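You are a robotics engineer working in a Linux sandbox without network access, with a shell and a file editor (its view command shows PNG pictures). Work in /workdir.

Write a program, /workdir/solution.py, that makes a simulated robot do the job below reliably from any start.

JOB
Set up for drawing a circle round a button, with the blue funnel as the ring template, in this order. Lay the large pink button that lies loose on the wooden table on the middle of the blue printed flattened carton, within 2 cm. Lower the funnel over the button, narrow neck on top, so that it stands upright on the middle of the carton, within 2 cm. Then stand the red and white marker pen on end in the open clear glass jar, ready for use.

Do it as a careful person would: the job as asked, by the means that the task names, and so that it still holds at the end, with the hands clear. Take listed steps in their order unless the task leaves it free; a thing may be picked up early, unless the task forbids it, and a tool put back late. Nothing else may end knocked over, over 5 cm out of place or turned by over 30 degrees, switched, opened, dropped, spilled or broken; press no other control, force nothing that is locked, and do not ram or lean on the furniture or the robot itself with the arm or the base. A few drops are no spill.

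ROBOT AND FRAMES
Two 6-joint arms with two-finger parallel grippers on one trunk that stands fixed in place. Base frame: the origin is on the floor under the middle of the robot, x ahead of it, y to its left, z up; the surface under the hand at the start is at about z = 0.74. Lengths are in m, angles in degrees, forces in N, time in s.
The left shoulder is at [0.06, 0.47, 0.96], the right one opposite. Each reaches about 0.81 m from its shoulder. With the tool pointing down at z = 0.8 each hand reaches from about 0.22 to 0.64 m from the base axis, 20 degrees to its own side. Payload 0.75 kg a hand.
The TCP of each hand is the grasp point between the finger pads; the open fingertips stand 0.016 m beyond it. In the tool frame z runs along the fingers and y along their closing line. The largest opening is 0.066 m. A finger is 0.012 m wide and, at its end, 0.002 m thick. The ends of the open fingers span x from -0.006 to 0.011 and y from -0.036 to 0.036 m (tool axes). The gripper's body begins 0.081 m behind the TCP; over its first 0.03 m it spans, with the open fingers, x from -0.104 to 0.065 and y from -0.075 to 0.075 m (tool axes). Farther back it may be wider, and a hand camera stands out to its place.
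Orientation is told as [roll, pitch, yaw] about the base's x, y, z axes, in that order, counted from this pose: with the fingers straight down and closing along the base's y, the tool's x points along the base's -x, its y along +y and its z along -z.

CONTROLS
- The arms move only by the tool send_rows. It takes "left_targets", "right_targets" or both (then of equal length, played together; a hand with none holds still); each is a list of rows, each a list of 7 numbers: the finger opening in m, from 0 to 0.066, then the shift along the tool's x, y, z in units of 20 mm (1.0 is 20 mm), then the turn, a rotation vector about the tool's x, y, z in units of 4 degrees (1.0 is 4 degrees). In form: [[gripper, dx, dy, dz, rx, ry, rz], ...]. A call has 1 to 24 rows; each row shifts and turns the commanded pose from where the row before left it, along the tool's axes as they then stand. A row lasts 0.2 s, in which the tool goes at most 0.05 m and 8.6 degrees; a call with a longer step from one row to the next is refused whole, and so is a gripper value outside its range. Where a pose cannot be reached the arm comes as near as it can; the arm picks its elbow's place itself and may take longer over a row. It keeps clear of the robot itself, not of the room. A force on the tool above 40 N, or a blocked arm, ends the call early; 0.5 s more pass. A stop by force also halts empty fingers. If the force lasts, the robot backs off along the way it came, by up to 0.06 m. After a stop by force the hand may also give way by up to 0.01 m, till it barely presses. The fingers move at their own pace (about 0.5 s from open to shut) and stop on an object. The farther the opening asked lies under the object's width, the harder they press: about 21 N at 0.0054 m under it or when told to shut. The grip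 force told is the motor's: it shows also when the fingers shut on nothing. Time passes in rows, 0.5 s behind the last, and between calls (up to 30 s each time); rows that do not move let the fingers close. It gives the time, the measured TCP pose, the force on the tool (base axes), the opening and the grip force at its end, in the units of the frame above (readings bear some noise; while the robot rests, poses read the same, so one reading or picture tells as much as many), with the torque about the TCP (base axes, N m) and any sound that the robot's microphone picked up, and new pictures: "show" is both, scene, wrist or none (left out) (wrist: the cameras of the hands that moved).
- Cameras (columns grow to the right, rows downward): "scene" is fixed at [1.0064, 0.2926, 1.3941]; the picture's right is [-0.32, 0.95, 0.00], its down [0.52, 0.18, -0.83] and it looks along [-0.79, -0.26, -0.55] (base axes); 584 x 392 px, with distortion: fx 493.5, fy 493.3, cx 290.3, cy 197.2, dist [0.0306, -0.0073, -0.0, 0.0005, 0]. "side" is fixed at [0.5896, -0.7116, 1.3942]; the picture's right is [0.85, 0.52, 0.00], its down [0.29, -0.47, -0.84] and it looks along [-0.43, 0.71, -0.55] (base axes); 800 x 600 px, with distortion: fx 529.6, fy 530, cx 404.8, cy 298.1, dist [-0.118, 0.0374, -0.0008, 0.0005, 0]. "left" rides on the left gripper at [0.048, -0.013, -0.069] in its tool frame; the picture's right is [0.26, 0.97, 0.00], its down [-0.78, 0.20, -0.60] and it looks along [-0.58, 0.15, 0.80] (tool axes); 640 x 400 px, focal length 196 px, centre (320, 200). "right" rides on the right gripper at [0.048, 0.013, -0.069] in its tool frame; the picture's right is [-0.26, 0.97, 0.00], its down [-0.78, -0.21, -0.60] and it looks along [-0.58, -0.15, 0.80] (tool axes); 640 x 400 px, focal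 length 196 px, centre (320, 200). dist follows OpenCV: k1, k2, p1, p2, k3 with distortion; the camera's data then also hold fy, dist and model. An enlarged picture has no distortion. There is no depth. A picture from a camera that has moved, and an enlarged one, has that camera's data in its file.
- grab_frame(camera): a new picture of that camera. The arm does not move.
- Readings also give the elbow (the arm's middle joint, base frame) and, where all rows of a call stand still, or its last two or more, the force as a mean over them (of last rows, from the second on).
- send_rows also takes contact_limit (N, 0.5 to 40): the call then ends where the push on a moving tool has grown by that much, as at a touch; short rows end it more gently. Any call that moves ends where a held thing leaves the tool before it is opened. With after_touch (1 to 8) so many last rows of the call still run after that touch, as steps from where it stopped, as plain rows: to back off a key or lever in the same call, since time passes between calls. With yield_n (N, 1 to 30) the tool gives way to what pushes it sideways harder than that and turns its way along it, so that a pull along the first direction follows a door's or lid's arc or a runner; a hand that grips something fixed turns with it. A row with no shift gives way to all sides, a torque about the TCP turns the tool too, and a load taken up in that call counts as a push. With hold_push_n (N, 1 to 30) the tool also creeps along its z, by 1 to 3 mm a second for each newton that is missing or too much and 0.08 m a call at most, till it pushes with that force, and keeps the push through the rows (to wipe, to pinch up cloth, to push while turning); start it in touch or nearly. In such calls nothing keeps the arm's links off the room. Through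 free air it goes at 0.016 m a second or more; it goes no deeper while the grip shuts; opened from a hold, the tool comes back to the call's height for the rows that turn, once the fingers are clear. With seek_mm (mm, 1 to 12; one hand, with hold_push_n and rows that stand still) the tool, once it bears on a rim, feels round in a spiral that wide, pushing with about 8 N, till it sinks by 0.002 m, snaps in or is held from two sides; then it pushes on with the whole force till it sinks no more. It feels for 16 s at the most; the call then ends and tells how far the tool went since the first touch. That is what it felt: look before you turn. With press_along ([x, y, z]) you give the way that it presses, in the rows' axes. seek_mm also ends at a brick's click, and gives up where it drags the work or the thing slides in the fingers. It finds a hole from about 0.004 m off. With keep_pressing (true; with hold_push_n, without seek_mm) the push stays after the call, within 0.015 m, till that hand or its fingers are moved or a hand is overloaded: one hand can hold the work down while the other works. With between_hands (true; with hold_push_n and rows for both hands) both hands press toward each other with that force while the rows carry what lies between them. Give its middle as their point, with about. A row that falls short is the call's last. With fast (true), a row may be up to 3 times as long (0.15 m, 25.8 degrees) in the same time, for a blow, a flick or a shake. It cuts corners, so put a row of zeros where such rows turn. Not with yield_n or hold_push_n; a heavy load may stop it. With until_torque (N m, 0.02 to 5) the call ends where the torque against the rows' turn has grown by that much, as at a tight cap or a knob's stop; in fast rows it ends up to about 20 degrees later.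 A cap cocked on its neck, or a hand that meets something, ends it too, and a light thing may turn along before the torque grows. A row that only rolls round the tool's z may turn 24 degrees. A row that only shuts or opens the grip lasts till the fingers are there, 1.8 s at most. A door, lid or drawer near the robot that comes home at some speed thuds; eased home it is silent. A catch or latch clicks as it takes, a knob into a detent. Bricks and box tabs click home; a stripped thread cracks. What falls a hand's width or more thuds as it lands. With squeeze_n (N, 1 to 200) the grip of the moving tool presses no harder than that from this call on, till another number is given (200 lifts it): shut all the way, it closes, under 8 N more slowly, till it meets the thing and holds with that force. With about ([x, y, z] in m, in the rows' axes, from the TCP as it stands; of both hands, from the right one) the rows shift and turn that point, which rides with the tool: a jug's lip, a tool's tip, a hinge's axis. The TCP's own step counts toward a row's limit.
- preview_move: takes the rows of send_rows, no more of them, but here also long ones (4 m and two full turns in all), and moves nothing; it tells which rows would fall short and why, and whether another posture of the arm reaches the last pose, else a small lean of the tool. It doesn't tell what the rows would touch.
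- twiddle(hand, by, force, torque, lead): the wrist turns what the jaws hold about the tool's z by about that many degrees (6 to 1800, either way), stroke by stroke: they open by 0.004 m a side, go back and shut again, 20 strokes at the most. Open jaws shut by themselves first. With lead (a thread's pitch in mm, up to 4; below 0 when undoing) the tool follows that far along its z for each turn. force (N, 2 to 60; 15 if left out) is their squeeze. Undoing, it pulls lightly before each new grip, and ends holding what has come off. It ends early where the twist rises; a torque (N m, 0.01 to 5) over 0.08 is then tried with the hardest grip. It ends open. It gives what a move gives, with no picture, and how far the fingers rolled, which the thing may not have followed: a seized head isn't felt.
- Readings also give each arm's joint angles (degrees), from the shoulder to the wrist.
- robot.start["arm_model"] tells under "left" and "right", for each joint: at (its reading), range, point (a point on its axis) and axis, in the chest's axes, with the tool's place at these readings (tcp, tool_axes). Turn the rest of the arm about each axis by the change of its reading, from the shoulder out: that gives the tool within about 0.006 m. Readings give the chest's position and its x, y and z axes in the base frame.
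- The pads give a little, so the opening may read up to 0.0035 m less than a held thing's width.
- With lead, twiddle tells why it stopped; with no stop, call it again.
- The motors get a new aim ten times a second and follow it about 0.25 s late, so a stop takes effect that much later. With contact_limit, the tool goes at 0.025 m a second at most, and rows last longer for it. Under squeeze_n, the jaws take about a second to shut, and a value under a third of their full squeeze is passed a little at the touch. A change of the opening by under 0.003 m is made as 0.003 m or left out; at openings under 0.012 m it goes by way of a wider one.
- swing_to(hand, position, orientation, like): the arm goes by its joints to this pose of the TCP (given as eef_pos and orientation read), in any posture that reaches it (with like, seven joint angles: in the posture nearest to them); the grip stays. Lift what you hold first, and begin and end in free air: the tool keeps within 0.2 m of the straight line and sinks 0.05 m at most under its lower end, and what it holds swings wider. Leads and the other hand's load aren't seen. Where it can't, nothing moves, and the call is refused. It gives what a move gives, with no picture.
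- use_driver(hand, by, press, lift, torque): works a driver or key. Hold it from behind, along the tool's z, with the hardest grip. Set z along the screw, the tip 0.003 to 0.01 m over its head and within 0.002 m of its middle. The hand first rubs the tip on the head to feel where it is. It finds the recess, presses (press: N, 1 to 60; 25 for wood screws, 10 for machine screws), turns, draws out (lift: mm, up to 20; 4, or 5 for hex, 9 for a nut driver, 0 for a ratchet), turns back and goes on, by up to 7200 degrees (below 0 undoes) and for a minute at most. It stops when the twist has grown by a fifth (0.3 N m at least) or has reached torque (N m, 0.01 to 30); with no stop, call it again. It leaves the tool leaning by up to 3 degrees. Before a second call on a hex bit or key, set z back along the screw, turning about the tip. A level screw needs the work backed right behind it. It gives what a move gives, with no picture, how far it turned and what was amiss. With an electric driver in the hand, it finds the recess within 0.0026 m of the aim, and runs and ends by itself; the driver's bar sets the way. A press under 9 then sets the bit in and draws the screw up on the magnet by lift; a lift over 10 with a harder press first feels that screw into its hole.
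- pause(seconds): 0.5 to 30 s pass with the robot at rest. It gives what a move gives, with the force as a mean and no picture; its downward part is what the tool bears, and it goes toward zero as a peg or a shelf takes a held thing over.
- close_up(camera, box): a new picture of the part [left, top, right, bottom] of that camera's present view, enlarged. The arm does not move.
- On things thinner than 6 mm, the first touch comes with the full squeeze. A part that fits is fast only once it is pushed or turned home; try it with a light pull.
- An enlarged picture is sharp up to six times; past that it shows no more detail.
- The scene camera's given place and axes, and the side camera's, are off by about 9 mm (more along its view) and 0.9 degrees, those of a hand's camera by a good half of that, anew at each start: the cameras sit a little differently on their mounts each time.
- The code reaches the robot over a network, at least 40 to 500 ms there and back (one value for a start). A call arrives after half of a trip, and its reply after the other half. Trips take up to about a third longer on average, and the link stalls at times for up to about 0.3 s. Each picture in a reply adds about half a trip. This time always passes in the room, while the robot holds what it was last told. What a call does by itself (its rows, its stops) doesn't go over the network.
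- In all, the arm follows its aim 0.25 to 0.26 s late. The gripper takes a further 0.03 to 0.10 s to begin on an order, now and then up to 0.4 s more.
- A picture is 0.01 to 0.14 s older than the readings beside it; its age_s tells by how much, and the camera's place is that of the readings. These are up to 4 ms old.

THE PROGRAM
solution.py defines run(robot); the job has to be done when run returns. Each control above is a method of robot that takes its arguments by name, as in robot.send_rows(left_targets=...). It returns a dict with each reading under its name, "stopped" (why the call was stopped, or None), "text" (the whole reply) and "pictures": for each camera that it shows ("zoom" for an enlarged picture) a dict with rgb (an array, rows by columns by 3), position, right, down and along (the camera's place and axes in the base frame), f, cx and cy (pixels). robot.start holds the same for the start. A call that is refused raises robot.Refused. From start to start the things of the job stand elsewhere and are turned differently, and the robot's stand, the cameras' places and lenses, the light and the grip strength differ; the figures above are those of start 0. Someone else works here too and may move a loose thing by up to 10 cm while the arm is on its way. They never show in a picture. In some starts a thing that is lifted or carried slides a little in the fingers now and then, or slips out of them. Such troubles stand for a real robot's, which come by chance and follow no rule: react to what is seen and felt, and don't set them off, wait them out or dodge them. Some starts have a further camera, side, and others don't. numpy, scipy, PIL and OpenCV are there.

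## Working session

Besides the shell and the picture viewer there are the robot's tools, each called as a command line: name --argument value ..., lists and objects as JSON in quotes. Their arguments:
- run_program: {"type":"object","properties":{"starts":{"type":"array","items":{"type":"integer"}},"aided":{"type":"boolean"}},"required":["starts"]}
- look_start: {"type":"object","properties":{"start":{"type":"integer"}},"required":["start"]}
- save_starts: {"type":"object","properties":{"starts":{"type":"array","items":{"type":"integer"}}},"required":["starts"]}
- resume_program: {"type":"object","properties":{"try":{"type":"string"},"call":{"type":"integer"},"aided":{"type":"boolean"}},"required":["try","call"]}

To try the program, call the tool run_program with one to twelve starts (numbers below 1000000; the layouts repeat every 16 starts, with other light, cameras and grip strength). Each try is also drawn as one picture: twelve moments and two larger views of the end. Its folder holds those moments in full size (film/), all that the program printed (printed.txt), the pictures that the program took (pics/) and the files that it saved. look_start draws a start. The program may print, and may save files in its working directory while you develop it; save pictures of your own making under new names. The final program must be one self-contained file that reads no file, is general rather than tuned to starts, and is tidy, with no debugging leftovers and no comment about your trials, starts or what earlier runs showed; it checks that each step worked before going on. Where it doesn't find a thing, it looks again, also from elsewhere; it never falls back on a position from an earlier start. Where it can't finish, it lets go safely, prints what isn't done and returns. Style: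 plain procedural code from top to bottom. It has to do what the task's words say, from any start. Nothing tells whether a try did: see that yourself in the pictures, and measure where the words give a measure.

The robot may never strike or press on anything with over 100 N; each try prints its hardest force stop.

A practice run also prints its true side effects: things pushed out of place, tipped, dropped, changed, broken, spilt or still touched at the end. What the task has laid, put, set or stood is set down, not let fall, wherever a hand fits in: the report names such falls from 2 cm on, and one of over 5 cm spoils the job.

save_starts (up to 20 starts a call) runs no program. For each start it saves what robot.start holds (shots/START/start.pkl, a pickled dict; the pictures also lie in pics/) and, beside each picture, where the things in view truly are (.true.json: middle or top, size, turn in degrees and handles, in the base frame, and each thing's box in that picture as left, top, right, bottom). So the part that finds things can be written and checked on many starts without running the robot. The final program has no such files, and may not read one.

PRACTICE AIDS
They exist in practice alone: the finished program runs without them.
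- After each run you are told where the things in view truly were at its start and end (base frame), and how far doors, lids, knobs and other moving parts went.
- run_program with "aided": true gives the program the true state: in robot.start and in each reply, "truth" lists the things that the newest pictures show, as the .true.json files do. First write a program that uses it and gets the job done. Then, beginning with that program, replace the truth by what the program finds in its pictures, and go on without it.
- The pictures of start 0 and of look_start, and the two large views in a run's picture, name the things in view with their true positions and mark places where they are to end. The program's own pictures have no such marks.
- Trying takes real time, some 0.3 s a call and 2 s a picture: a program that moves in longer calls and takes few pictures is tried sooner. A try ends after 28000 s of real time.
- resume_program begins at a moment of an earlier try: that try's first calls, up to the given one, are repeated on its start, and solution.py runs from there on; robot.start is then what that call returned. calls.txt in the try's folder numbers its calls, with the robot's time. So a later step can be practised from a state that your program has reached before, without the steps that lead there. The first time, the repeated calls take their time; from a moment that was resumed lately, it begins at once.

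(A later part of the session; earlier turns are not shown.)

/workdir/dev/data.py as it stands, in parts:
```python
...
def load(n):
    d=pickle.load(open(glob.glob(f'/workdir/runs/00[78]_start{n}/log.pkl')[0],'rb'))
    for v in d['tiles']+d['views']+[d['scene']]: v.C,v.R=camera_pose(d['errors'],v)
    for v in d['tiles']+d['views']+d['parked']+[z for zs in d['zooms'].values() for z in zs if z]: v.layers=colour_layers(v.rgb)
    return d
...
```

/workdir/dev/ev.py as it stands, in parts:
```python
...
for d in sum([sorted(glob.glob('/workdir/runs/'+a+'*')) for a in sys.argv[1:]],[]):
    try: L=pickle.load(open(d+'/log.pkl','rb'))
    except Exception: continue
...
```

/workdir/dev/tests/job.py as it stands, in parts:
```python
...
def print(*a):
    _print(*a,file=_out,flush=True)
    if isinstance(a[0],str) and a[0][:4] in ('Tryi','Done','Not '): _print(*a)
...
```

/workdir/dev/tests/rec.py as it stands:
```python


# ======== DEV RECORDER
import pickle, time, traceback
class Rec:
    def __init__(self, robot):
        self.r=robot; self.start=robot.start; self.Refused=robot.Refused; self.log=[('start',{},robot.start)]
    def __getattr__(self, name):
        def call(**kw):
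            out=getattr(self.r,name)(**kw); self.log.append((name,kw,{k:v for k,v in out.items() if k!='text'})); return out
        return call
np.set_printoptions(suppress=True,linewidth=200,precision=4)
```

View /workdir/runs/023_start2019/film.png

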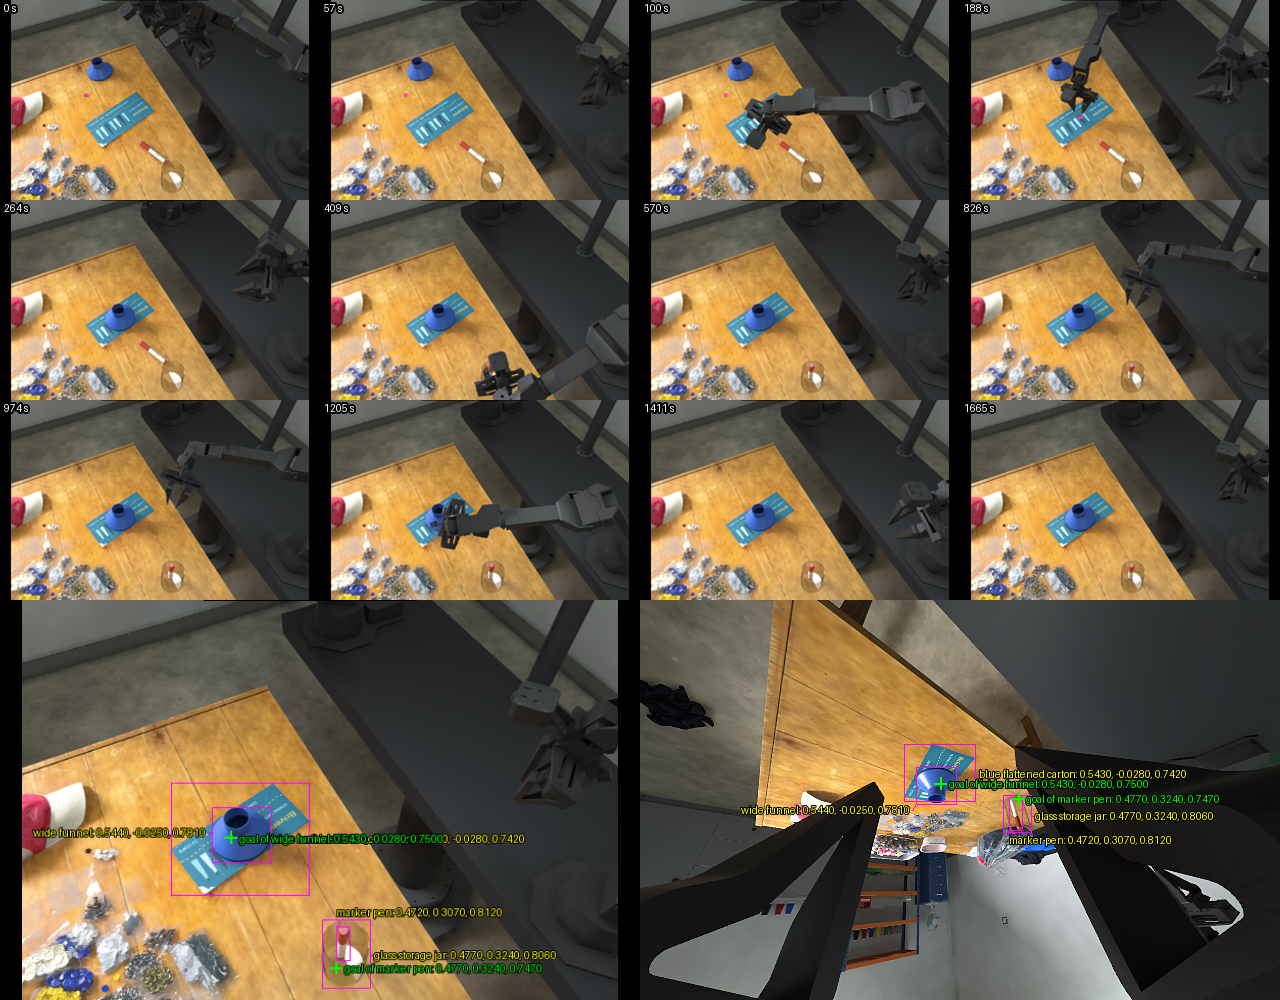

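```bash
cd /workdir; cat dev/src/30_find.py; ls runs/023_start2019 runs/023_start2019/pics | head -20; ls runs/023_start2019/pics | wc -l
```

```text
# ---------------------------------------------------------------- finding the things
# A thing's outline is a list of (colour, points, outward normals). Its coordinates run along
# the thing's axis, across the line of sight, and towards the camera (upwards for the carton).


def arc(colour, along, radius, start=-180, end=165, count=24, outward=1):
    angles = np.radians(np.linspace(start, end, count))
    normals = np.stack([np.zeros(count), np.sin(angles), np.cos(angles)], -1)
    return colour, normals * radius + (along, 0, 0), normals * outward


def line(colour, start, end, normal, count):
    return colour, np.linspace(start, end, count), np.tile(unit(np.array(normal, float)), (count, 1))


def flanks(colour, start, end, radius, count):
    return [line(colour, (start, side * radius, 0), (end, side * radius, 0), (0, side, 0), count) for side in (-1, 1)]


def band(colour, along, direction):
    return line(colour, (along, -0.004, 0.008), (along, 0.004, 0.008), (direction, 0, 0), 3)


BUTTON_RADIUS, BUTTON_HEIGHT = 0.0105, 0.004
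CARTON_LENGTH, CARTON_WIDTH, CARTON_HEIGHT = 0.279, 0.138, 0.004
FUNNEL_RADIUS, NECK_RADIUS, FUNNEL_HEIGHT = 0.065, 0.028, 0.075
PEN_RADIUS, PEN_LENGTH = 0.009, 0.135
JAR_RADIUS, JAR_HEIGHT, JAR_FLOOR = 0.04, 0.131, 0.004

THINGS = {
    "carton": SimpleNamespace(
        height=CARTON_HEIGHT, lying=True, step=0.014, tint="teal", sure=0.42,
        outline=flanks("teal", -0.125, 0.125, CARTON_WIDTH / 2, 12)
        + [line("teal", (end * CARTON_LENGTH / 2, -0.058, 0), (end * CARTON_LENGTH / 2, 0.058, 0), (end, 0, 0), 10)
           for end in (-1, 1)]),
    "button": SimpleNamespace(
        height=0, lying=False, step=0.004, tint="pink", sure=0.7,
        outline=[arc("pink", BUTTON_HEIGHT / 2, BUTTON_RADIUS)]),
    "funnel": SimpleNamespace(
        height=0, lying=False, step=0.008, tint="blue", sure=0.42,
        outline=[arc("blue", 0.0, FUNNEL_RADIUS, -75, 75, 12), arc("blue", 0.005, FUNNEL_RADIUS, 85, 125, 4),
                 arc("blue", 0.005, FUNNEL_RADIUS, -125, -85, 4),
                 arc("blue", FUNNEL_HEIGHT, NECK_RADIUS, 90, 270, 10)]),
    "pen": SimpleNamespace(
        height=PEN_RADIUS, lying=True, step=0.007, tint="red", sure=0.55,
        outline=flanks("red", 0.026, 0.06, PEN_RADIUS, 5) + flanks("white", -0.052, 0.013, PEN_RADIUS, 6)
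        + [band("red", 0.021, -1), band("white", 0.019, 1), band("white", -0.059, -1), band("red", -0.059, 1)]),
    "jar": SimpleNamespace(
        height=0, lying=False, step=0.005, tint="wood", sure=0.42,
        outline=flanks("shade", 0.012, 0.122, 0.0395, 10)
        + [arc("shade", 0.003, 0.041, -70, 70, 10), arc("shade", JAR_HEIGHT, 0.0355, -55, 55, 6, outward=-1)]),
}


def outline_fit(view, name, places, axes, gap):
    """For each pose, how clearly the colours change within gap of the thing's outline (up to 1)."""
    across = unit(np.cross(axes, UP if name == "carton" else view.C - places))
    frames = np.stack([axes, across, np.cross(across, axes)], -2)
    fits = []
    for colour, points, normals in THINGS[name].outline:
        pixels = [project(view, places[:, None] + (points + side * gap * normals) @ frames) for side in (-1, 1)]
        inner, outer = (sample(view.layers[colour], probe) for probe in pixels)
        if colour == "shade":
            on_wood = np.minimum(*(sample(view.layers["wood"], probe) for probe in pixels))
            fits.append(np.tanh((inner - outer) / 0.15) * (on_wood > 0.9))
        else:
            fits.append(inner - outer)
    if name == "jar":
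        fits[0] = fits[1] = np.minimum(fits[0], fits[1]) * 0.7 + (fits[0] + fits[1]) * 0.15
    return np.concatenate(fits, -1).mean(-1)


def fitted(views, name, place, axis):
    """A pose with its fit in each view."""
    fits = np.array([outline_fit(view, name, place[None], axis[None], 0.003)[0] for view in views])
    return SimpleNamespace(place=place, axis=axis, fits=fits)


def best_fit(views, name, poses_of, guesses, step):
    """Refine the likeliest of some guesses (rows of lengths). Tells the best pose."""
    def total(rows, gap):
        return sum(outline_fit(view, name, *poses_of(rows), max(gap, 0.002)) for view in views)

    scores = np.concatenate([total(guesses[k:k + 5000], 0.7 * step) for k in range(0, len(guesses), 5000)])
    moves = np.array(list(np.ndindex(*[5] * guesses.shape[1]))) - 2
    results = []
    for _ in range(4):
        row = guesses[scores.argmax()]
        scores[norm(guesses - row) < 3 * step] = -np.inf
        for fine in step / 2 ** np.arange(1, 6):
            row = row + fine * moves[total(row + fine * moves, 1.5 * fine).argmax()]
        results.append(row)
    places, axes = poses_of(np.array(results))
    return max((fitted(views, name, *pose) for pose in zip(places, axes)), key=lambda pose: pose.fits.sum())


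def ground(s, points, border=0.0):
    """Height of the table or the carton under points."""
    if "carton" not in s.things:
        return np.full(points.shape[:-1], TABLE)
    carton = s.things["carton"]
    offsets = points - carton.place
    inside = ((np.abs(offsets @ carton.axis) < CARTON_LENGTH / 2 + border)
              & (np.abs(offsets @ np.cross(UP, carton.axis)) < CARTON_WIDTH / 2 + border))
    return TABLE + CARTON_HEIGHT * inside


def square(middle, half):
    return middle[0] - half, middle[0] + half, middle[1] - half, middle[1] + half


def find_resting(s, views, name, area):
    """The best pose of a thing that rests on the table or the carton within an area, or None."""
    thing = THINGS[name]
    spots = grid(area, thing.step, TABLE + thing.height)
    tinted = np.max([sample(view.layers[thing.tint], project(view, spots)) for view in views], 0) > 0.5
    guesses = spots[cv2.dilate(tinted.astype(np.uint8), np.ones((13, 13), np.uint8)) > 0][:, :2]
    if len(guesses) == 0:
        return None
    lever = 0.13 if name == "carton" else 0.06
    if thing.lying:
        turns = np.arange(0, (1 if name == "carton" else 2) * np.pi * lever, thing.step)
        guesses = np.column_stack([np.repeat(guesses, len(turns), 0), np.tile(turns, len(guesses))])

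    def poses_of(rows):
        places = np.pad(rows[:, :2], ((0, 0), (0, 1)))
        places[:, 2] = thing.height + (TABLE if name == "carton" else ground(s, places))
        return places, level(np.degrees(rows[:, 2] / lever)) if thing.lying else np.tile(UP, (len(rows), 1))

    return best_fit(views, name, poses_of, guesses, thing.step)


def notice(s, views, name, area):
    """Note where a thing rests if the views show it clearly, or partly where it was last seen."""
    found, needed = find_resting(s, views, name, area) if views else None, THINGS[name].sure
    if found is None:
        return False
    if name in s.things:
        before = fitted(views, name, s.things[name].place, s.things[name].axis)
        if norm(found.place - before.place) < 0.006:
            needed /= 2
        elif before.fits.sum() > 0.75 * found.fits.sum():
            found, needed = before, needed / 2
    if found.fits.max() < needed:
        return False
    s.things[name] = found
    return True


def find_held_pen(s, views):
    """The pen's pose after it has slid or turned between the fingers, or None if it is not seen."""
    p, R = pose_now(s, s.grip.hand)

    def poses_of(rows):
        turns = Rotation.from_rotvec(np.outer(rows[:, 2] / 0.08, (0, 1, 0)))
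        places = turns.apply(s.grip.place) + np.outer(rows[:, 0], (1, 0, 0)) + np.outer(rows[:, 1], (0, 0, 1))
        return p + places @ R.T, turns.apply(s.grip.axis) @ R.T

    guesses = (np.array(list(np.ndindex(13, 13, 25))) - (6, 6, 12)) * 0.005
    found = best_fit(views, "pen", poses_of, guesses, 0.005)
    before = fitted(views, "pen", p + R @ s.grip.place, R @ s.grip.axis)
    if before.fits.sum() > 0.85 * found.fits.sum():
        found = before
    return found if found.fits.max() > 0.35 else None


def pen_stands_in_jar(s, views):
    """Whether two of the views agree that the pen stands on one of its ends in the jar."""
    floor = s.things["jar"].place + UP * JAR_FLOOR
    guesses = (np.array(list(np.ndindex(9, 9, 9, 9))) - 4) * 0.007
    for cap in (1, -1):
        def poses_of(rows):
            feet, tops = (np.pad(part, ((0, 0), (0, 1))) for part in (rows[:, :2], rows[:, 2:]))
            axes = unit(tops + UP * (JAR_HEIGHT - JAR_FLOOR) - feet)
            return floor + feet + axes * PEN_LENGTH / 2, axes * cap

        if np.sum(best_fit(views, "pen", poses_of, guesses, 0.007).fits > 0.28) >= 2:
            return True
    return False
runs/023_start2019:
calls.txt
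film
film.png
pics
printed.txt
solution.py

runs/023_start2019/pics:
000_left.json
000_left.png
000_right.json
000_right.png
000_scene.json
000_scene.png
000_side.json
000_side.png
004_zoom.json
004_zoom.png
005_zoom.json
1318
```

```bash
cd /workdir; cut -c1-110 runs/023_start2019/calls.txt | awk 'NR>=215 && NR<=330' | grep -v send_rows | head -70; cat dev/src/20_camera.py
```

```text
215 343.4 s grab_frame
216 344.3 s close_up
217 344.5 s grab_frame
218 345.1 s close_up
219 345.5 s close_up
220 345.7 s grab_frame
221 346.5 s close_up
222 346.7 s grab_frame
223 347.4 s close_up
228 361.1 s close_up
229 361.3 s grab_frame
230 361.9 s close_up
231 362.1 s grab_frame
244 388.6 s close_up
245 388.8 s grab_frame
246 389.3 s close_up
247 389.5 s grab_frame
248 390.1 s close_up
249 390.3 s grab_frame
250 390.8 s close_up
251 390.9 s grab_frame
261 406.4 s close_up
262 406.5 s grab_frame
263 407.1 s close_up
264 407.3 s grab_frame
270 425.0 s close_up
271 425.1 s grab_frame
272 426.0 s close_up
273 426.2 s grab_frame
274 427.3 s close_up
275 427.5 s grab_frame
276 428.4 s close_up
277 428.6 s grab_frame
278 429.2 s close_up
281 436.5 s close_up
282 436.7 s grab_frame
283 437.3 s close_up
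284 437.5 s grab_frame
285 438.1 s close_up
286 438.8 s close_up
287 439.0 s grab_frame
288 439.6 s grab_frame
289 440.2 s close_up
290 440.4 s close_up
291 440.6 s close_up
292 440.8 s close_up
293 440.9 s close_up
294 441.1 s close_up
295 441.3 s close_up
296 441.5 s close_up
297 441.7 s grab_frame
298 442.3 s grab_frame
299 445.4 s grab_frame
300 446.0 s close_up
301 446.2 s grab_frame
302 446.9 s close_up
303 447.8 s close_up
304 448.1 s close_up
305 448.3 s close_up
306 448.4 s close_up
307 448.6 s close_up
308 448.8 s close_up
309 449.0 s close_up
310 449.2 s close_up
313 458.6 s grab_frame
316 466.7 s grab_frame
318 472.0 s grab_frame
321 480.2 s grab_frame
323 484.6 s grab_frame
326 495.0 s grab_frame


# ---------------------------------------------------------------- cameras


def read_joints(reply, hand):
    return np.delete(np.array(reply[hand + "_joint angles"], float), 2)


def new_view(s, camera, picture):
    """A picture with its camera's data, placed as the calibration tells."""
    axes = np.array([picture["right"], picture["down"], picture["along"]], float).T
    view = SimpleNamespace(
        camera=camera, rgb=picture["rgb"], layers=colour_layers(picture["rgb"]),
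        f=picture["f"], centre=np.array([picture["cx"], picture["cy"]]),
        told_C=np.array(picture["position"], float), told_R=Rotation.from_matrix(axes).as_matrix(),
        joints=read_joints(s.reply, camera) if camera in HANDS else None)
    view.C, view.R = camera_pose(s.errors, view)
    return view


def true_pose(errors, hand, q):
    """Where the tool is at true joint angles, with the arm's base standing as it does."""
    base = errors[hand + " base"]
    (p, R), lean = tool_pose(hand, q), rot_vec(base[:3])
    return SHOULDER[hand] + base[3:] + lean @ (p - SHOULDER[hand]), lean @ R


def camera_pose(errors, view):
    """True place and axes of a view's camera, given the errors of mounts and readings."""
    mount = errors[view.camera + " mount"]
    C, R = view.told_C + view.told_R @ mount[3:], view.told_R @ rot_vec(mount[:3])
    if view.camera not in HANDS:
        return C, R
    told_p, told_R = tool_pose(view.camera, view.joints)
    true_p, true_R = true_pose(errors, view.camera, view.joints + errors[view.camera + " joints"])
    change = true_R @ told_R.T
    return true_p + change @ (C - told_p), change @ R


def project(view, points):
    local = (points - view.C) @ view.R
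    return local[..., :2] / np.maximum(local[..., 2:], 1e-3) * view.f + view.centre


def meet_plane(C, rays, z):
    return C + rays * ((z - C[2]) / np.minimum(rays[..., 2], -1e-6))[..., None]


def sample(image, pixels):
    """Image values at an array of pixel positions; zero outside the picture."""
    flat = np.clip(pixels, -9, 9999).astype(np.float32).reshape(-1, 2)
    count = len(flat)
    flat = np.pad(flat, ((0, -count % 1024), (0, 0))).reshape(-1, 1024, 2)
    values = cv2.remap(image, flat, None, cv2.INTER_LINEAR)
    return values.reshape(-1, *image.shape[2:])[:count].reshape(*pixels.shape[:-1], *image.shape[2:])


def grid(area, step, z):
    x, y = np.meshgrid(np.arange(area[0], area[1], step), np.arange(area[2], area[3], step), indexing="ij")
    return np.stack([x, y, np.full_like(x, z)], -1)


def blur(image, sigma):
    return cv2.GaussianBlur(image.astype(np.float32), (0, 0), sigma)


def grab(s, hand):
    return new_view(s, hand, s.robot.grab_frame(camera=hand)["pictures"][hand])


def enlarge(s, camera, box):
    reply = s.robot.close_up(camera=camera, box=[int(round(edge)) for edge in box])
    return new_view(s, camera, reply["pictures"]["zoom"])


def look_at(s, camera, point, radius):
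    """An enlarged picture of a ball round a point, or None if the camera faces elsewhere."""
    view = new_view(s, camera, s.robot.start["pictures"][camera])
    if camera in HANDS:
        p, R = pose_now(s, camera)
        view.C, view.R = p + R @ s.mounts[camera][0], R @ s.mounts[camera][1]
    size = np.array(view.rgb.shape[1::-1])
    depth, middle = (point - view.C) @ view.R[:, 2], project(view, point)
    if depth < 0.02 or np.any(middle < 0) or np.any(middle > size):
        return None
    half = np.clip(view.f * radius * norm(point - view.C) / depth ** 2 / size[1], 1 / 12, 1 / 2) * size
    middle = np.clip(middle, half, size - half)
    return enlarge(s, camera, [*(middle - half), *(middle + half)])


def colour_layers(rgb):
    """How far each pixel has the colours of the table and of the things, and how dark it is."""
    smooth = cv2.GaussianBlur(rgb, (0, 0), 0.6)
    hue, saturation, value = cv2.cvtColor(smooth, cv2.COLOR_RGB2HSV).transpose(2, 0, 1)
    masks = {
        "wood": (hue >= 8) & (hue <= 27) & (saturation > 50) & (value > 65),
        "teal": (hue >= 80) & (hue <= 105) & (saturation > 55) & (value > 45),
        "blue": (hue >= 106) & (hue <= 125) & (saturation > 85) & (value > 45),
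        "pink": (hue >= 150) & (hue <= 177) & (saturation > 55) & (value > 90),
        "red": ((hue >= 172) | (hue <= 6)) & (saturation > 100) & (value > 55),
        "white": (saturation < 60) & (value > 115),
    }
    layers = {colour: blur(mask, 0.8) for colour, mask in masks.items()}
    layers["shade"] = -np.log(smooth[..., :2].sum(-1, dtype=np.float32) + 20)
    return layers


# ---------------------------------------------------------------- calibration on the wood grain

MAP_STEP = 0.0015
MAP_POINTS = grid(WORK_AREA, MAP_STEP, TABLE)
# Mounts and bases err by a turn and a shift, the joints' readings by an offset each.
ERROR_SPREADS = {"scene mount": np.array([0.6] * 3 + [0.008] * 3)} | {
    f"{hand} {part}": np.array(spread) for hand in HANDS for part, spread in (
        ("mount", [0.4] * 3 + [0.005] * 3),
        ("base", [0.4] * 3 + [0.007, 0.005, 0.003]),
        ("joints", [1.5, 0.5, 0.7, 3.5, 2.5, 1.5]))}


def grain_from_above(view):
    """The fine pattern of the bare wood in a view, laid on the map, and where it is valid."""
    wood = (view.layers["wood"] > 0.5).astype(np.uint8)
    kernel = np.ones((5, 5), np.uint8)
    wood = cv2.erode(cv2.morphologyEx(wood, cv2.MORPH_CLOSE, kernel), kernel, borderValue=0)
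    tone, wood = sample(np.dstack([view.layers["shade"], wood]), project(view, MAP_POINTS)).transpose(2, 0, 1)
    valid = (wood > 0.99).astype(np.float32)
    fine, coarse = (blur(tone * valid, sigma) / (blur(valid, sigma) + 1e-6) for sigma in (1, 5))
    return np.tanh((fine - coarse) / 0.04) * valid, valid


def make_map(s, tiles):
    total = weight = 0
    for tile in tiles:
        grain, valid = grain_from_above(tile)
        inside = cv2.distanceTransform(valid.astype(np.uint8), cv2.DIST_L2, 3)
        total, weight = total + grain * inside, weight + inside
    s.map = SimpleNamespace(grain=total / (weight + 1e-6), valid=weight > 0, C=tiles[0].C, R=tiles[0].R)


def match_grain(s, view, search, stride, half=17):
    """Rays of the view, in its camera's axes, and the map points that show the same wood."""
    grain, valid = grain_from_above(view)
    usable = s.map.valid & (cv2.blur(valid, (2 * half + 1,) * 2) > 0.8)
    usable &= norm(MAP_POINTS - view.C) < 2.2 * (view.C[2] - TABLE)
    padded, grain = np.pad(s.map.grain, half + search), np.pad(grain, half)
    seen, mapped = [], []
    for i, j in np.argwhere(usable[::stride, ::stride]) * stride:
        size = 2 * half + 1
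        fit = cv2.matchTemplate(padded[i:i + size + 2 * search, j:j + size + 2 * search],
                                grain[i:i + size, j:j + size], cv2.TM_CCOEFF_NORMED)
        a, b = np.unravel_index(fit.argmax(), fit.shape)
        if fit[a, b] > 0.4 and 0 < min(a, b) and max(a, b) < 2 * search:
            before, after = fit[[a - 1, a], [b, b - 1]], fit[[a + 1, a], [b, b + 1]]
            shift = np.array([a, b]) - search + (after - before) / (4 * fit[a, b] - 2 * (after + before) + 1e-6)
            seen.append(MAP_POINTS[i, j])
            mapped.append(MAP_POINTS[i, j] + np.append(shift * MAP_STEP, 0))
    return (np.reshape(seen, (-1, 3)) - view.C) @ view.R, np.reshape(mapped, (-1, 3))


def jacobian(misfit, x):
    base = misfit(x)
    return base, np.stack([(misfit(x + 1e-3 * step) - base) / 1e-3 for step in np.eye(len(x))], -1)


def gauss_newton(miss, slope, x, weight):
    """One step towards less miss in weighted points; x counts in units of its own spread."""
    A = (slope * weight[:, None, None]).reshape(-1, len(x))
    return x - np.linalg.solve(A.T @ A + np.eye(len(x)), A.T @ (miss * weight[:, None]).ravel() + x)


def robust_fit(misfit, x, tolerances):
    for tolerance in tolerances:
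        miss, slope = jacobian(misfit, x)
        x = gauss_newton(miss, slope, x, 1 / (1 + (norm(miss) / tolerance) ** 2 / 2) / tolerance)
    return x


def register(s, view, play):
    """Move a hand camera's view, by about play degrees, till it agrees with the map. Tells the matches."""
    random = np.random.default_rng(0)
    trial = SimpleNamespace(**vars(view))
    for search, stride, tolerance in ((int(5 + 12 * play), 16, 0.003), (8, 12, 0.0015), (4, 12, 0.001)):
        rays, points = match_grain(s, trial, search, stride)
        if len(rays) < 15:
            return None

        def pose(x):
            return trial.C + 0.005 * play * x[3:], rot_vec(play * x[:3]) @ trial.R

        def misfit(x):
            C, R = pose(x)
            return (meet_plane(C, rays @ R.T, TABLE) - points)[:, :2]

        x = np.zeros(6)
        miss, slope = jacobian(misfit, x)
        picks = [random.choice(len(rays), 3, replace=False) for _ in range(200)]
        guesses = [gauss_newton(miss[k], slope[k], x, np.full(3, 1 / tolerance)) for k in picks]
        x = max(guesses, key=lambda guess: np.sum(norm(miss + slope @ guess) < 2 * tolerance))
        x = robust_fit(misfit, x, [tolerance] * 5)
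        good = np.flatnonzero(norm(misfit(x)) < 2 * tolerance)
        trial.C, trial.R = pose(x)
    if len(good) < max(25, len(rays) / 2):
        return None
    view.C, view.R = trial.C, trial.R
    good = random.permutation(good)[:40]
    return view, rays[good], (points[good] - s.map.C) @ s.map.R


def adjust_errors(s, matches):
    """Find the errors that best explain the matches. Tells the misfit that remains."""
    spreads = np.concatenate(list(ERROR_SPREADS.values()))
    cuts = np.cumsum([len(spread) for spread in ERROR_SPREADS.values()])[:-1]

    def errors_of(x):
        return dict(zip(ERROR_SPREADS, np.split(x * spreads, cuts)))

    def misfit(x):
        errors = errors_of(x)
        scene_C, scene_R = camera_pose(errors, s.scene)
        parts = []
        for view, rays, scene_rays in matches:
            C, R = camera_pose(errors, view)
            parts.append(meet_plane(C, rays @ R.T, TABLE) - meet_plane(scene_C, scene_rays @ scene_R.T, TABLE))
        return np.concatenate(parts)[:, :2]

    x = robust_fit(misfit, np.zeros(len(spreads)), (0.02, 0.005, 0.002, 0.002))
    s.errors, s.calibrated = errors_of(x), errors_of(x)
    return np.median(norm(misfit(x)))


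def anchor(s, hand):
    """A hand camera's view. Where it shows enough wood, the arm's place is corrected to agree with it."""
    base = s.errors[hand + " base"] = s.calibrated[hand + " base"]
    view = grab(s, hand)
    C, R = view.C, view.R
    if register(s, view, 0.5):
        change = view.R @ R.T
        shoulder = view.C + change @ (SHOULDER[hand] + base[3:] - C)
        s.errors[hand + " base"] = np.append(turn_of(change @ rot_vec(base[:3])), shoulder - SHOULDER[hand])
    return view
```

```bash
cd /workdir; cat dev/tile.py; ls runs/023_start2019/pics | grep png | awk -F_ '$1>=278 && $1<=290'; python3 dev/tile.py 3 $(for n in 281 282 283 284 285 286; do ls runs/023_start2019/pics/${n}_*.png; done); cat dev/build.py; ls dev/tests
```

```text
import sys, cv2, numpy as np, os
def tile(files,out,cols=3,w=640,h=400):
    ims=[]
    for f in files:
        im=cv2.imread(f) if isinstance(f,str) else f
        s=min(w/im.shape[1],h/im.shape[0]); im=cv2.resize(im,None,fx=s,fy=s,interpolation=cv2.INTER_AREA if s<1 else cv2.INTER_CUBIC)
        c=np.zeros((h,w,3),np.uint8); c[:min(h,im.shape[0]),:min(w,im.shape[1])]=im[:h,:w]
        if isinstance(f,str): cv2.putText(c,os.path.basename(f)[:-4],(5,16),0,0.5,(0,255,0),1)
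        ims.append(c)
    while len(ims)%cols: ims.append(np.zeros_like(ims[0]))
    cv2.imwrite(out,np.vstack([np.hstack(ims[i:i+cols]) for i in range(0,len(ims),cols)]))
if __name__=='__main__':
    tile(sys.argv[2:],'/workdir/dev/t.png',int(sys.argv[1]))
279_zoom.png
280_right.png
281_zoom.png
282_left.png
283_zoom.png
284_right.png
285_zoom.png
286_left.png
import sys,glob
src=''.join(open(f).read() for f in sorted(glob.glob('/workdir/dev/src/*.py')))
open('/workdir/dev/sol.py','w').write(src)
if len(sys.argv)>1 and sys.argv[1]!='final':
    src+=open('/workdir/dev/tests/rec.py').read()+open(f'/workdir/dev/tests/{sys.argv[1]}.py').read()
if len(sys.argv)>1: open('/workdir/solution.py','w').write(src)
job.py
rec.py
t1.py
t2.py
t3.py
t4.py
```

```bash
cd /workdir; python3 dev/tile.py 3 $(for n in 275 277 279 280 281 282 283 284 285; do ls runs/023_start2019/pics/${n}_*.png; done); cat dev/tests/rec.py dev/tests/job.py
```

```text
# ======== DEV RECORDER
import pickle, time, traceback
class Rec:
    def __init__(self, robot):
        self.r=robot; self.start=robot.start; self.Refused=robot.Refused; self.log=[('start',{},robot.start)]
    def __getattr__(self, name):
        def call(**kw):
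            out=getattr(self.r,name)(**kw); self.log.append((name,kw,{k:v for k,v in out.items() if k!='text'})); return out
        return call
np.set_printoptions(suppress=True,linewidth=200,precision=4)
NAMES={'button':'large button','carton':'blue flattened carton','funnel':'wide funnel','pen':'marker pen','jar':'glass storage jar'}
DEV=SimpleNamespace(rec=None,last={},dump=[])
_out=open('dev.txt','w'); _print=print
def print(*a):
    _print(*a,file=_out,flush=True)
    if isinstance(a[0],str) and a[0][:4] in ('Tryi','Done','Not '): _print(*a)
def _t(s): return '%4.0f #%d'%(s.reply['t'],len(DEV.rec.log)-1)
def _wrap(name,after=None,before=None):
    f=globals()[name]
    def g(*a,**k):
        if before: before(*a,**k)
        r=f(*a,**k)
        if after: after(r,*a,**k)
        return r
    globals()[name]=g
def _desc(p): return '%s p %s az %.0f tilt %.0f flip %d cost %.1f'%(p.hand,p.p,heading(p.R[:,2]),np.degrees(np.arccos(min(1,-p.R[2,2]))),p.R[2,0]>1e-6,p.cost)
def _notice_b(s,views,name,area): DEV.last['before']=s.things.get(name)
def _notice(r,s,views,name,area):
    f=DEV.last['found']; b=DEV.last['before']
    moved=norm(f.place-b.place)*1000 if f and b else -1
    if r and f is not s.things[name]: print(_t(s),'  KEPT',name,s.things[name].fits.round(2))
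    if views and (not r or moved>4 or moved<0 or f.fits.max()<THINGS[name].sure*1.15):
        print(_t(s),'  notice',name,r,f and f.place,'hd %.0f'%heading(f.axis) if f else '','moved %.1f'%moved,f and np.round(f.fits if len(views)<5 else f.fits.max(),2))
def _found(r,*a): DEV.last['found']=r
_wrap('find_resting',_found); _wrap('notice',_notice,_notice_b)
def _follow(r,s,hand,path,**k):
    if DEV.last.get('plan'):
        P=DEV.last['plan']; p,R=pose_now(s,hand); e=(p-P.p)*1000; g=true_pose(s.errors,hand,path[-1])[0]
        DEV.last['trace'].append('%.0f:(%.1f %.1f %.1f|%.0f)'%((g[2]-P.p[2])*1000,e[0],e[1],(p-g)[2]*1000,s.reply[hand+'_ft_force'][2]))
_wrap('follow',_follow)
def _lower_b(s,plan,beyond): DEV.last['plan']=plan; DEV.last['trace']=[]; print(_t(s),'lower',_desc(plan))
def _lower(r,s,plan,beyond): DEV.last['plan']=None; print('      ',' '.join(DEV.last['trace'][-4:]),'left %.1f'%(r*1000))
_wrap('lower',_lower,_lower_b)
_wrap('set_fingers',lambda r,s,h,o,**k: (o==0 or s.grip) and print(_t(s),'  fingers',o,s.reply[h+'_grip_width'],s.reply[h+'_grip_force'],pose_now(s,h)[0]))
_wrap('next_thing',lambda r,s: print(_t(s),'NEXT',r,' '.join('%s %.1f'%(n,1000*norm((s.things[n].place-s.things['carton'].place)[:2])) for n in ('button','funnel'))))
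_wrap('adjust_errors',lambda r,s,m: print('misfit %.4f matches %d'%(r,len(m)),*[s.errors[h+' joints'].round(1) for h in HANDS]))
def _anchor(r,s,h):
    q=joints_now(s,h); (p,R),(p0,R0)=true_pose(s.errors,h,q),true_pose(s.calibrated,h,q)
    if p[2]<1.07 and (norm(p-p0)>.0025 or norm(p-p0)==0): print(_t(s),'  anchor',h,'z %.2f'%p[2],((p-p0)*1000).round(1),turn_of(R@R0.T).round(2))
_wrap('anchor',_anchor)
def _held(r,s,views):
    p,R=pose_now(s,s.grip.hand)
    print(_t(s),'  held pen',r and (R.T@(r.place-p)-s.grip.place)*1000,r and 'turn %.1f'%np.degrees(np.arcsin(np.cross(s.grip.axis,R.T@r.axis)[1])),r and np.round(r.fits,2))
_wrap('find_held_pen',_held)
def _bf(r,views,name,poses_of,guesses,step):
    if guesses.shape[1]==4: print('   in jar',r.place,'axis',r.axis,r.fits.round(2))
_wrap('best_fit',_bf)
def _route(r,s,hand,goal,shape):
    if s.grip and s.grip.hand==hand and r:
        low=[clearance(s,hand,q,shape) for q in r]; print(_t(s),'  carry',len(r),'top %.0f'%(1000*max(a for a,b in low)),'room %.0f'%(1000*min(b for a,b in low)))
_wrap('route',_route)
_wrap('aside_plan',lambda r,s,g: print(_t(s),'  ASIDE',r and _desc(r)))
_wrap('search',before=lambda s,n: print(_t(s),'  SEARCH',n))
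_run=run
def run(robot):
    DEV.rec=Rec(robot)
    try: _run(DEV.rec)
    finally: pickle.dump([(n,k,{a:b for a,b in r.items() if a!='pictures'}) for n,k,r in DEV.rec.log],open('log.pkl','wb'))
def _dump_state(s,g):
    DEV.dump.append(dict(things=dict(s.things),grip=g,errors=dict(s.errors),clutter=s.clutter,set_down=set(s.set_down),reply={k:v for k,v in s.reply.items() if k!='pictures'}))
    pickle.dump(DEV.dump[:3],open('aside.pkl','wb'))
_wrap('aside_plan',before=_dump_state)ls: cannot access 'runs/023_start2019/pics/275_*.png': No such file or directory
ls: cannot access 'runs/023_start2019/pics/277_*.png': No such file or directory
```

View /workdir/dev/t.png

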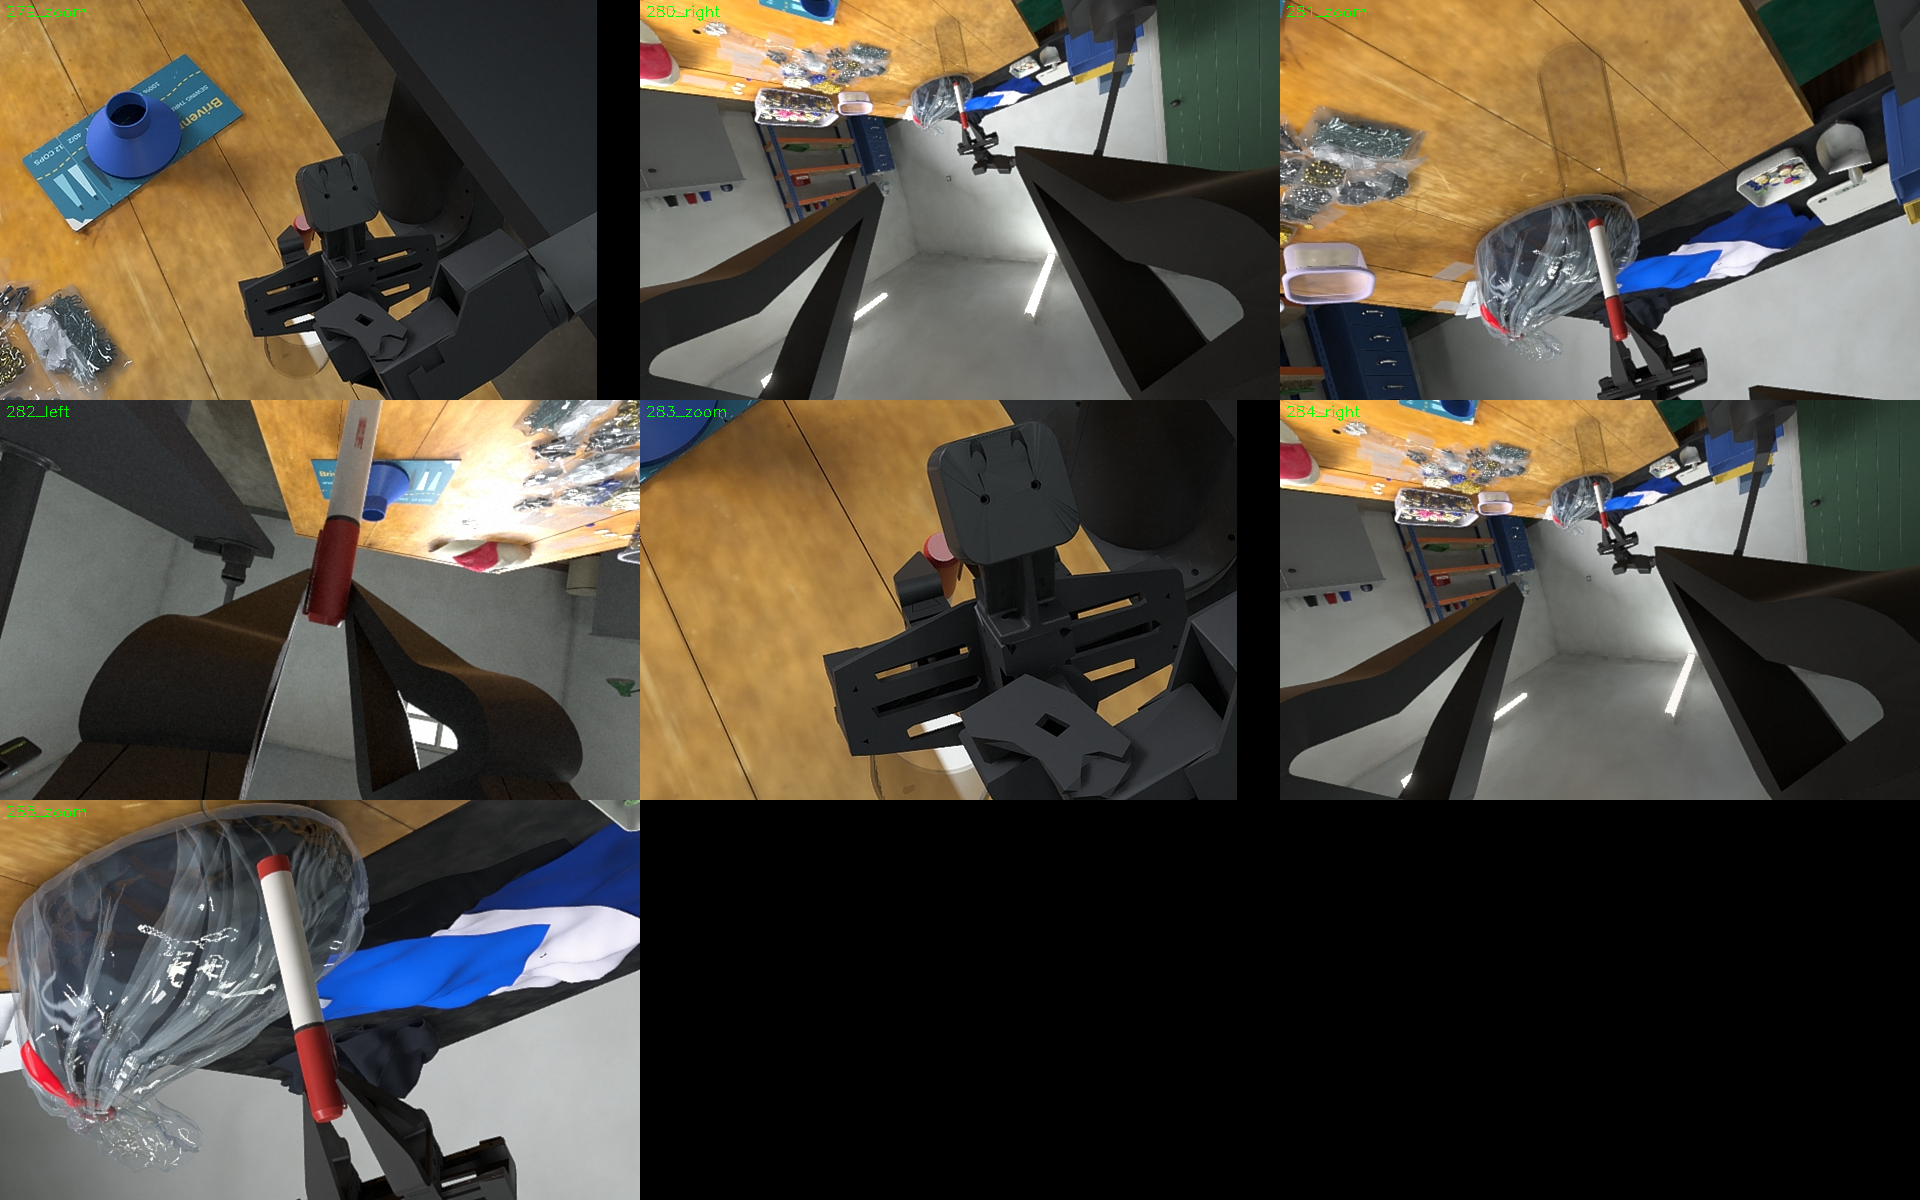

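```bash
cd /workdir; ls runs/023_start2019/pics | grep png | awk -F_ '$1>=286 && $1<=335' | tr '\n' ' '; python3 dev/tile.py 4 $(ls runs/023_start2019/pics/*.png | awk -F/ '{split($NF,a,"_"); if (a[1]>=300 && a[1]<=322) print}' | head -16)
```

```text
286_left.png 296_zoom.png 297_right.png 298_zoom.png 299_left.png 306_zoom.png 307_right.png 308_zoom.png 309_left.png 310_zoom.png 311_right.png 312_zoom.png 313_left.png 314_zoom.png 318_zoom.png 319_right.png 320_zoom.png 321_left.png 322_zoom.png 323_zoom.png 324_right.png 325_left.png 326_zoom.png 327_zoom.png 328_zoom.png 329_zoom.png 330_zoom.png 331_zoom.png 332_zoom.png 333_zoom.png 334_right.png 335_left.png 
```

View /workdir/dev/t.png

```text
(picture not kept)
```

```bash
cd /workdir; for d in runs/01[349]_* runs/020_*; do [ -f $d/dev.txt ] && echo "$(basename $d) $(grep 'in jar' $d/dev.txt | sed 's/.*\] \[/[/' | tr '\n' ' ')"; done | cut -c1-170; python3 - <<'E'
import cv2,numpy as np
for n,pts in (('318',[(293,205),(292,215),(291,250),(290,262),(293,187)]),('320',[(315,250),(295,150),(278,72)]),('322',[(285,250),(303,170),(312,127)])):
    im=cv2.imread(f'runs/023_start2019/pics/{n}_zoom.png'); h=cv2.cvtColor(cv2.GaussianBlur(im,(0,0),1),cv2.COLOR_BGR2HSV)
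    print(n,im.shape,[tuple(int(v) for v in h[y,x]) for x,y in pts])
E
head -3 runs/023_start2019/calls.txt | cut -c1-300; cat runs/023_start2019/pics/320_zoom.json | tr -d ' \n' | cut -c1-600
```

```text
014_start37 [0.79 0.   0.  ] [0.93 0.8  0.32] 
014_start38 [ 0.61  0.2  -0.03] [0.51 0.98 0.6 ] 
014_start41 [0.93 0.92 0.54] 
014_start43 [0.   0.   0.02] [0.   0.1  0.02] [0.75 0.   0.01] [0.86 0.85 0.82] 
014_start44 [0.   0.   0.02] [0.   0.03 0.04] [0.79 0.   0.  ] [0.94 0.95 0.68] 
014_start45 [0.56 0.89 0.78] 
014_start46 [0.98 0.76 0.55] 
014_start47 [0.61 0.76 0.35] 
014_start49 [0.24 0.2  0.2 ] [0.98 0.98 0.51] 
019_start1011 [0.3  0.12 0.05] [0.94 0.79 0.57] 
019_start1014 [0.99 0.84 0.41] 
019_start1025 [0.94 0.87 0.33] 
019_start1027 [0.83 0.98 0.37] 
019_start1034 [0.24 0.21 0.17] [1.   0.95 0.48] 
019_start1039 [0.93 0.97 0.81] 
019_start1041 [0.81 0.82 0.32] 
019_start1043 [0.99 1.   0.63] 
019_start1048 [0.78 0.   0.  ] [0.94 0.96 0.66] 
019_start1052 [0.   0.14 0.  ] [0.   0.14 0.  ] [ 0.74 -0.02  0.01] [0.85 0.88 0.82] 
019_start1073 [0.99 0.85 0.37] 
019_start1075 [0.89 0.93 0.46] 
020_start48 [0.94 0.96 0.51] 
020_start50 [0.98 0.81 0.4 ] 
020_start52 [0.94 0.94 0.61] 
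020_start53 [0.24 0.23 0.21] [0.99 0.97 0.83] 
020_start54 [ 0.78  0.   -0.01] [0.83 0.96 0.67] 
020_start55 [0.   0.   0.06] [0.   0.   0.22] [ 0.64 -0.    0.05] [0.68 0.77 0.73] 
020_start56 [0.72 0.   0.  ] [0.6  0.63 0.43] 
020_start57 [0.92 0.96 0.35] 
020_start58 [0.24 0.16 0.16] [0.98 0.91 0.44] 
020_start60 [ 0.74  0.   -0.05] [0.77 0.72 0.91] 
020_start62 [0.9  0.83 0.19] 
020_start65 [0.96 0.98 0.47] 
318 (391, 584, 3) [(7, 188, 106), (8, 187, 108), (15, 76, 130), (10, 131, 97), (179, 90, 178)]
320 (400, 640, 3) [(2, 192, 141), (16, 48, 181), (4, 198, 139)]
322 (400, 640, 3) [(5, 203, 84), (17, 89, 112), (12, 137, 110)]
1 3.7 s send_rows
2 7.7 s send_rows
3 7.8 s close_up
{"position":[0.142,-0.2753,1.1779],"right":[-0.7723,0.5737,0.2729],"down":[0.1792,-0.2153,0.96],"along":[0.6095,0.7903,0.0634],"f":993.6,"cx":335.2,"cy":845.6,"age_s":0.039}
```

```bash
cd /workdir; cat > dev/replay.py <<'E'
"""replay instrumented runs with their own solution.py, dump the views used for the pen"""
import sys,os,glob,pickle,json,cv2,numpy as np,tempfile
from types import SimpleNamespace
class Done(BaseException): pass
def pic(f):
    d=json.load(open(f[:-4]+'.json')); d['rgb']=cv2.imread(f)[...,::-1].copy(); d['file']=f; return d
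def replay(run):
    run=os.path.abspath(run); log=pickle.load(open(run+'/log.pkl','rb'))
    files=sorted(glob.glob(run+'/pics/*.png'),key=lambda f:int(os.path.basename(f).split('_')[0]))
    first=[f for f in files if os.path.basename(f).startswith('000_')]; files=[f for f in files if f not in first]
    src=open(run+'/solution.py').read().split('# ======== DEV RECORDER')[0]
    G={}; exec(compile(src,'old','exec'),G)
    class R:
        class Refused(Exception): pass
        start=dict(log[0][2],pictures={os.path.basename(f)[4:-4]:pic(f) for f in first}); i=0; truth=log[0][2].get('truth')
        def __getattr__(self,name):
            def call(**kw):
                R.i+=1
                if R.i>=len(log) or log[R.i][0]!=name: raise Done()
                out=dict(log[R.i][2],text='')
                if name in('grab_frame','close_up'):
                    f=files.pop(0); out['pictures']={os.path.basename(f).split('_')[1][:-4]:pic(f)}
                if out.get('truth'): R.truth=out['truth']
                return out
            return call
    nv=G['new_view']
    def new_view(s,c,p):
        v=nv(s,c,p); v.file=p['file']; return v
    G['new_view']=new_view
    D=[]
    def slim(views): return [dict(file=v.file,C=v.C,R=v.R,f=v.f,centre=v.centre,camera=v.camera) for v in views]
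    def things(s): return {k:dict(place=t.place.copy(),axis=t.axis.copy()) for k,t in s.things.items()}
    f1=G['pen_stands_in_jar']
    def a(s,views):
        r=f1(s,views); D.append(dict(kind='jar',views=slim(views),things=things(s),r=r,call=R.i,truth=R.truth)); return r
    G['pen_stands_in_jar']=a
    f2=G['notice']
    def b(s,views,name,area):
        t=things(s); r=f2(s,views,name,area)
        if views: D.append(dict(kind='notice',name=name,area=area,views=slim(views),things=t,r=r,call=R.i,truth=R.truth,out=r and dict(vars(s.things[name]))))
        return r
    G['notice']=b
    f3=G['find_held_pen']
    def c(s,views):
        r=f3(s,views); D.append(dict(kind='held',views=slim(views),grip=dict(vars(s.grip)),pose=G['pose_now'](s,s.grip.hand),call=R.i,out=r and dict(vars(r)))); return r
    G['find_held_pen']=c
    G['print']=lambda *a:None
    try: G['run'](R())
    except Done: pass
    pickle.dump(D,open('/workdir/dev/ds/'+os.path.basename(run)+'.pkl','wb'))
    return os.path.basename(run),R.i,len(log)-1,len(D)
if __name__=='__main__':
    os.makedirs('/workdir/dev/ds',exist_ok=True)
    from multiprocessing import Pool
    with Pool(2) as P:
        for r in P.imap_unordered(replay,sys.argv[1:]): print(*r,flush=True)
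E
export OMP_NUM_THREADS=1; time python3 dev/replay.py runs/020_start48 runs/019_start1052 2>&1 | tail; python3 dev/build.py job
```

```text
020_start48 217 217 40
019_start1052 385 385 66
real	1m17.966s
user	2m5.458s
sys	0m1.165s
```

```bash
cd /workdir; export OMP_NUM_THREADS=1; nohup python3 dev/replay.py $(ls -d runs/014_* runs/019_* runs/020_* | grep -v -e start48 -e start1052) > dev/replay.txt 2>&1 &
sleep 1; echo started
```

```text
started
```

run_program --starts '[2019]' --aided true

```text
start 2019: the program ran to its end; ended at 1732 s after 1060 calls; force stops 1, the hardest at 40 N; side effects: none; picture: runs/024_start2019/film.png
truly, at the start (base frame, m): large button middle [0.644, -0.219, 0.742], turned 20.0 degrees; blue flattened carton middle [0.544, -0.028, 0.742], turned 13.0 degrees; wide funnel middle [0.534, -0.333, 0.777], turned 137.0 degrees; marker pen middle [0.487, 0.187, 0.749], turned -66.0 degrees; glass storage jar middle [0.477, 0.324, 0.806], turned -15.0 degrees
truly, at the end (base frame, m): large button middle [0.541, -0.026, 0.745], turned 38.0 degrees; blue flattened carton middle [0.54, -0.028, 0.742], turned 13.0 degrees; wide funnel middle [0.54, -0.028, 0.781], turned 162.0 degrees; marker pen middle [0.47, 0.306, 0.812], turned -79.0 degrees; glass storage jar middle [0.477, 0.324, 0.806], turned -15.0 degrees
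Trying again: the pen is not to be seen
Trying again: the pen is not to be seen
Trying again: the pen is not to be seen
Trying again: the fingers missed the pen
Trying again: the pen is not to be seen
Trying again: the pen is not to be seen
Trying again: the pen is not to be seen
Trying again: the fingers missed the pen
Trying again: the pen is not to be seen
Trying again: the pen is not to be seen
Not done: the pen is not in the jar.
```

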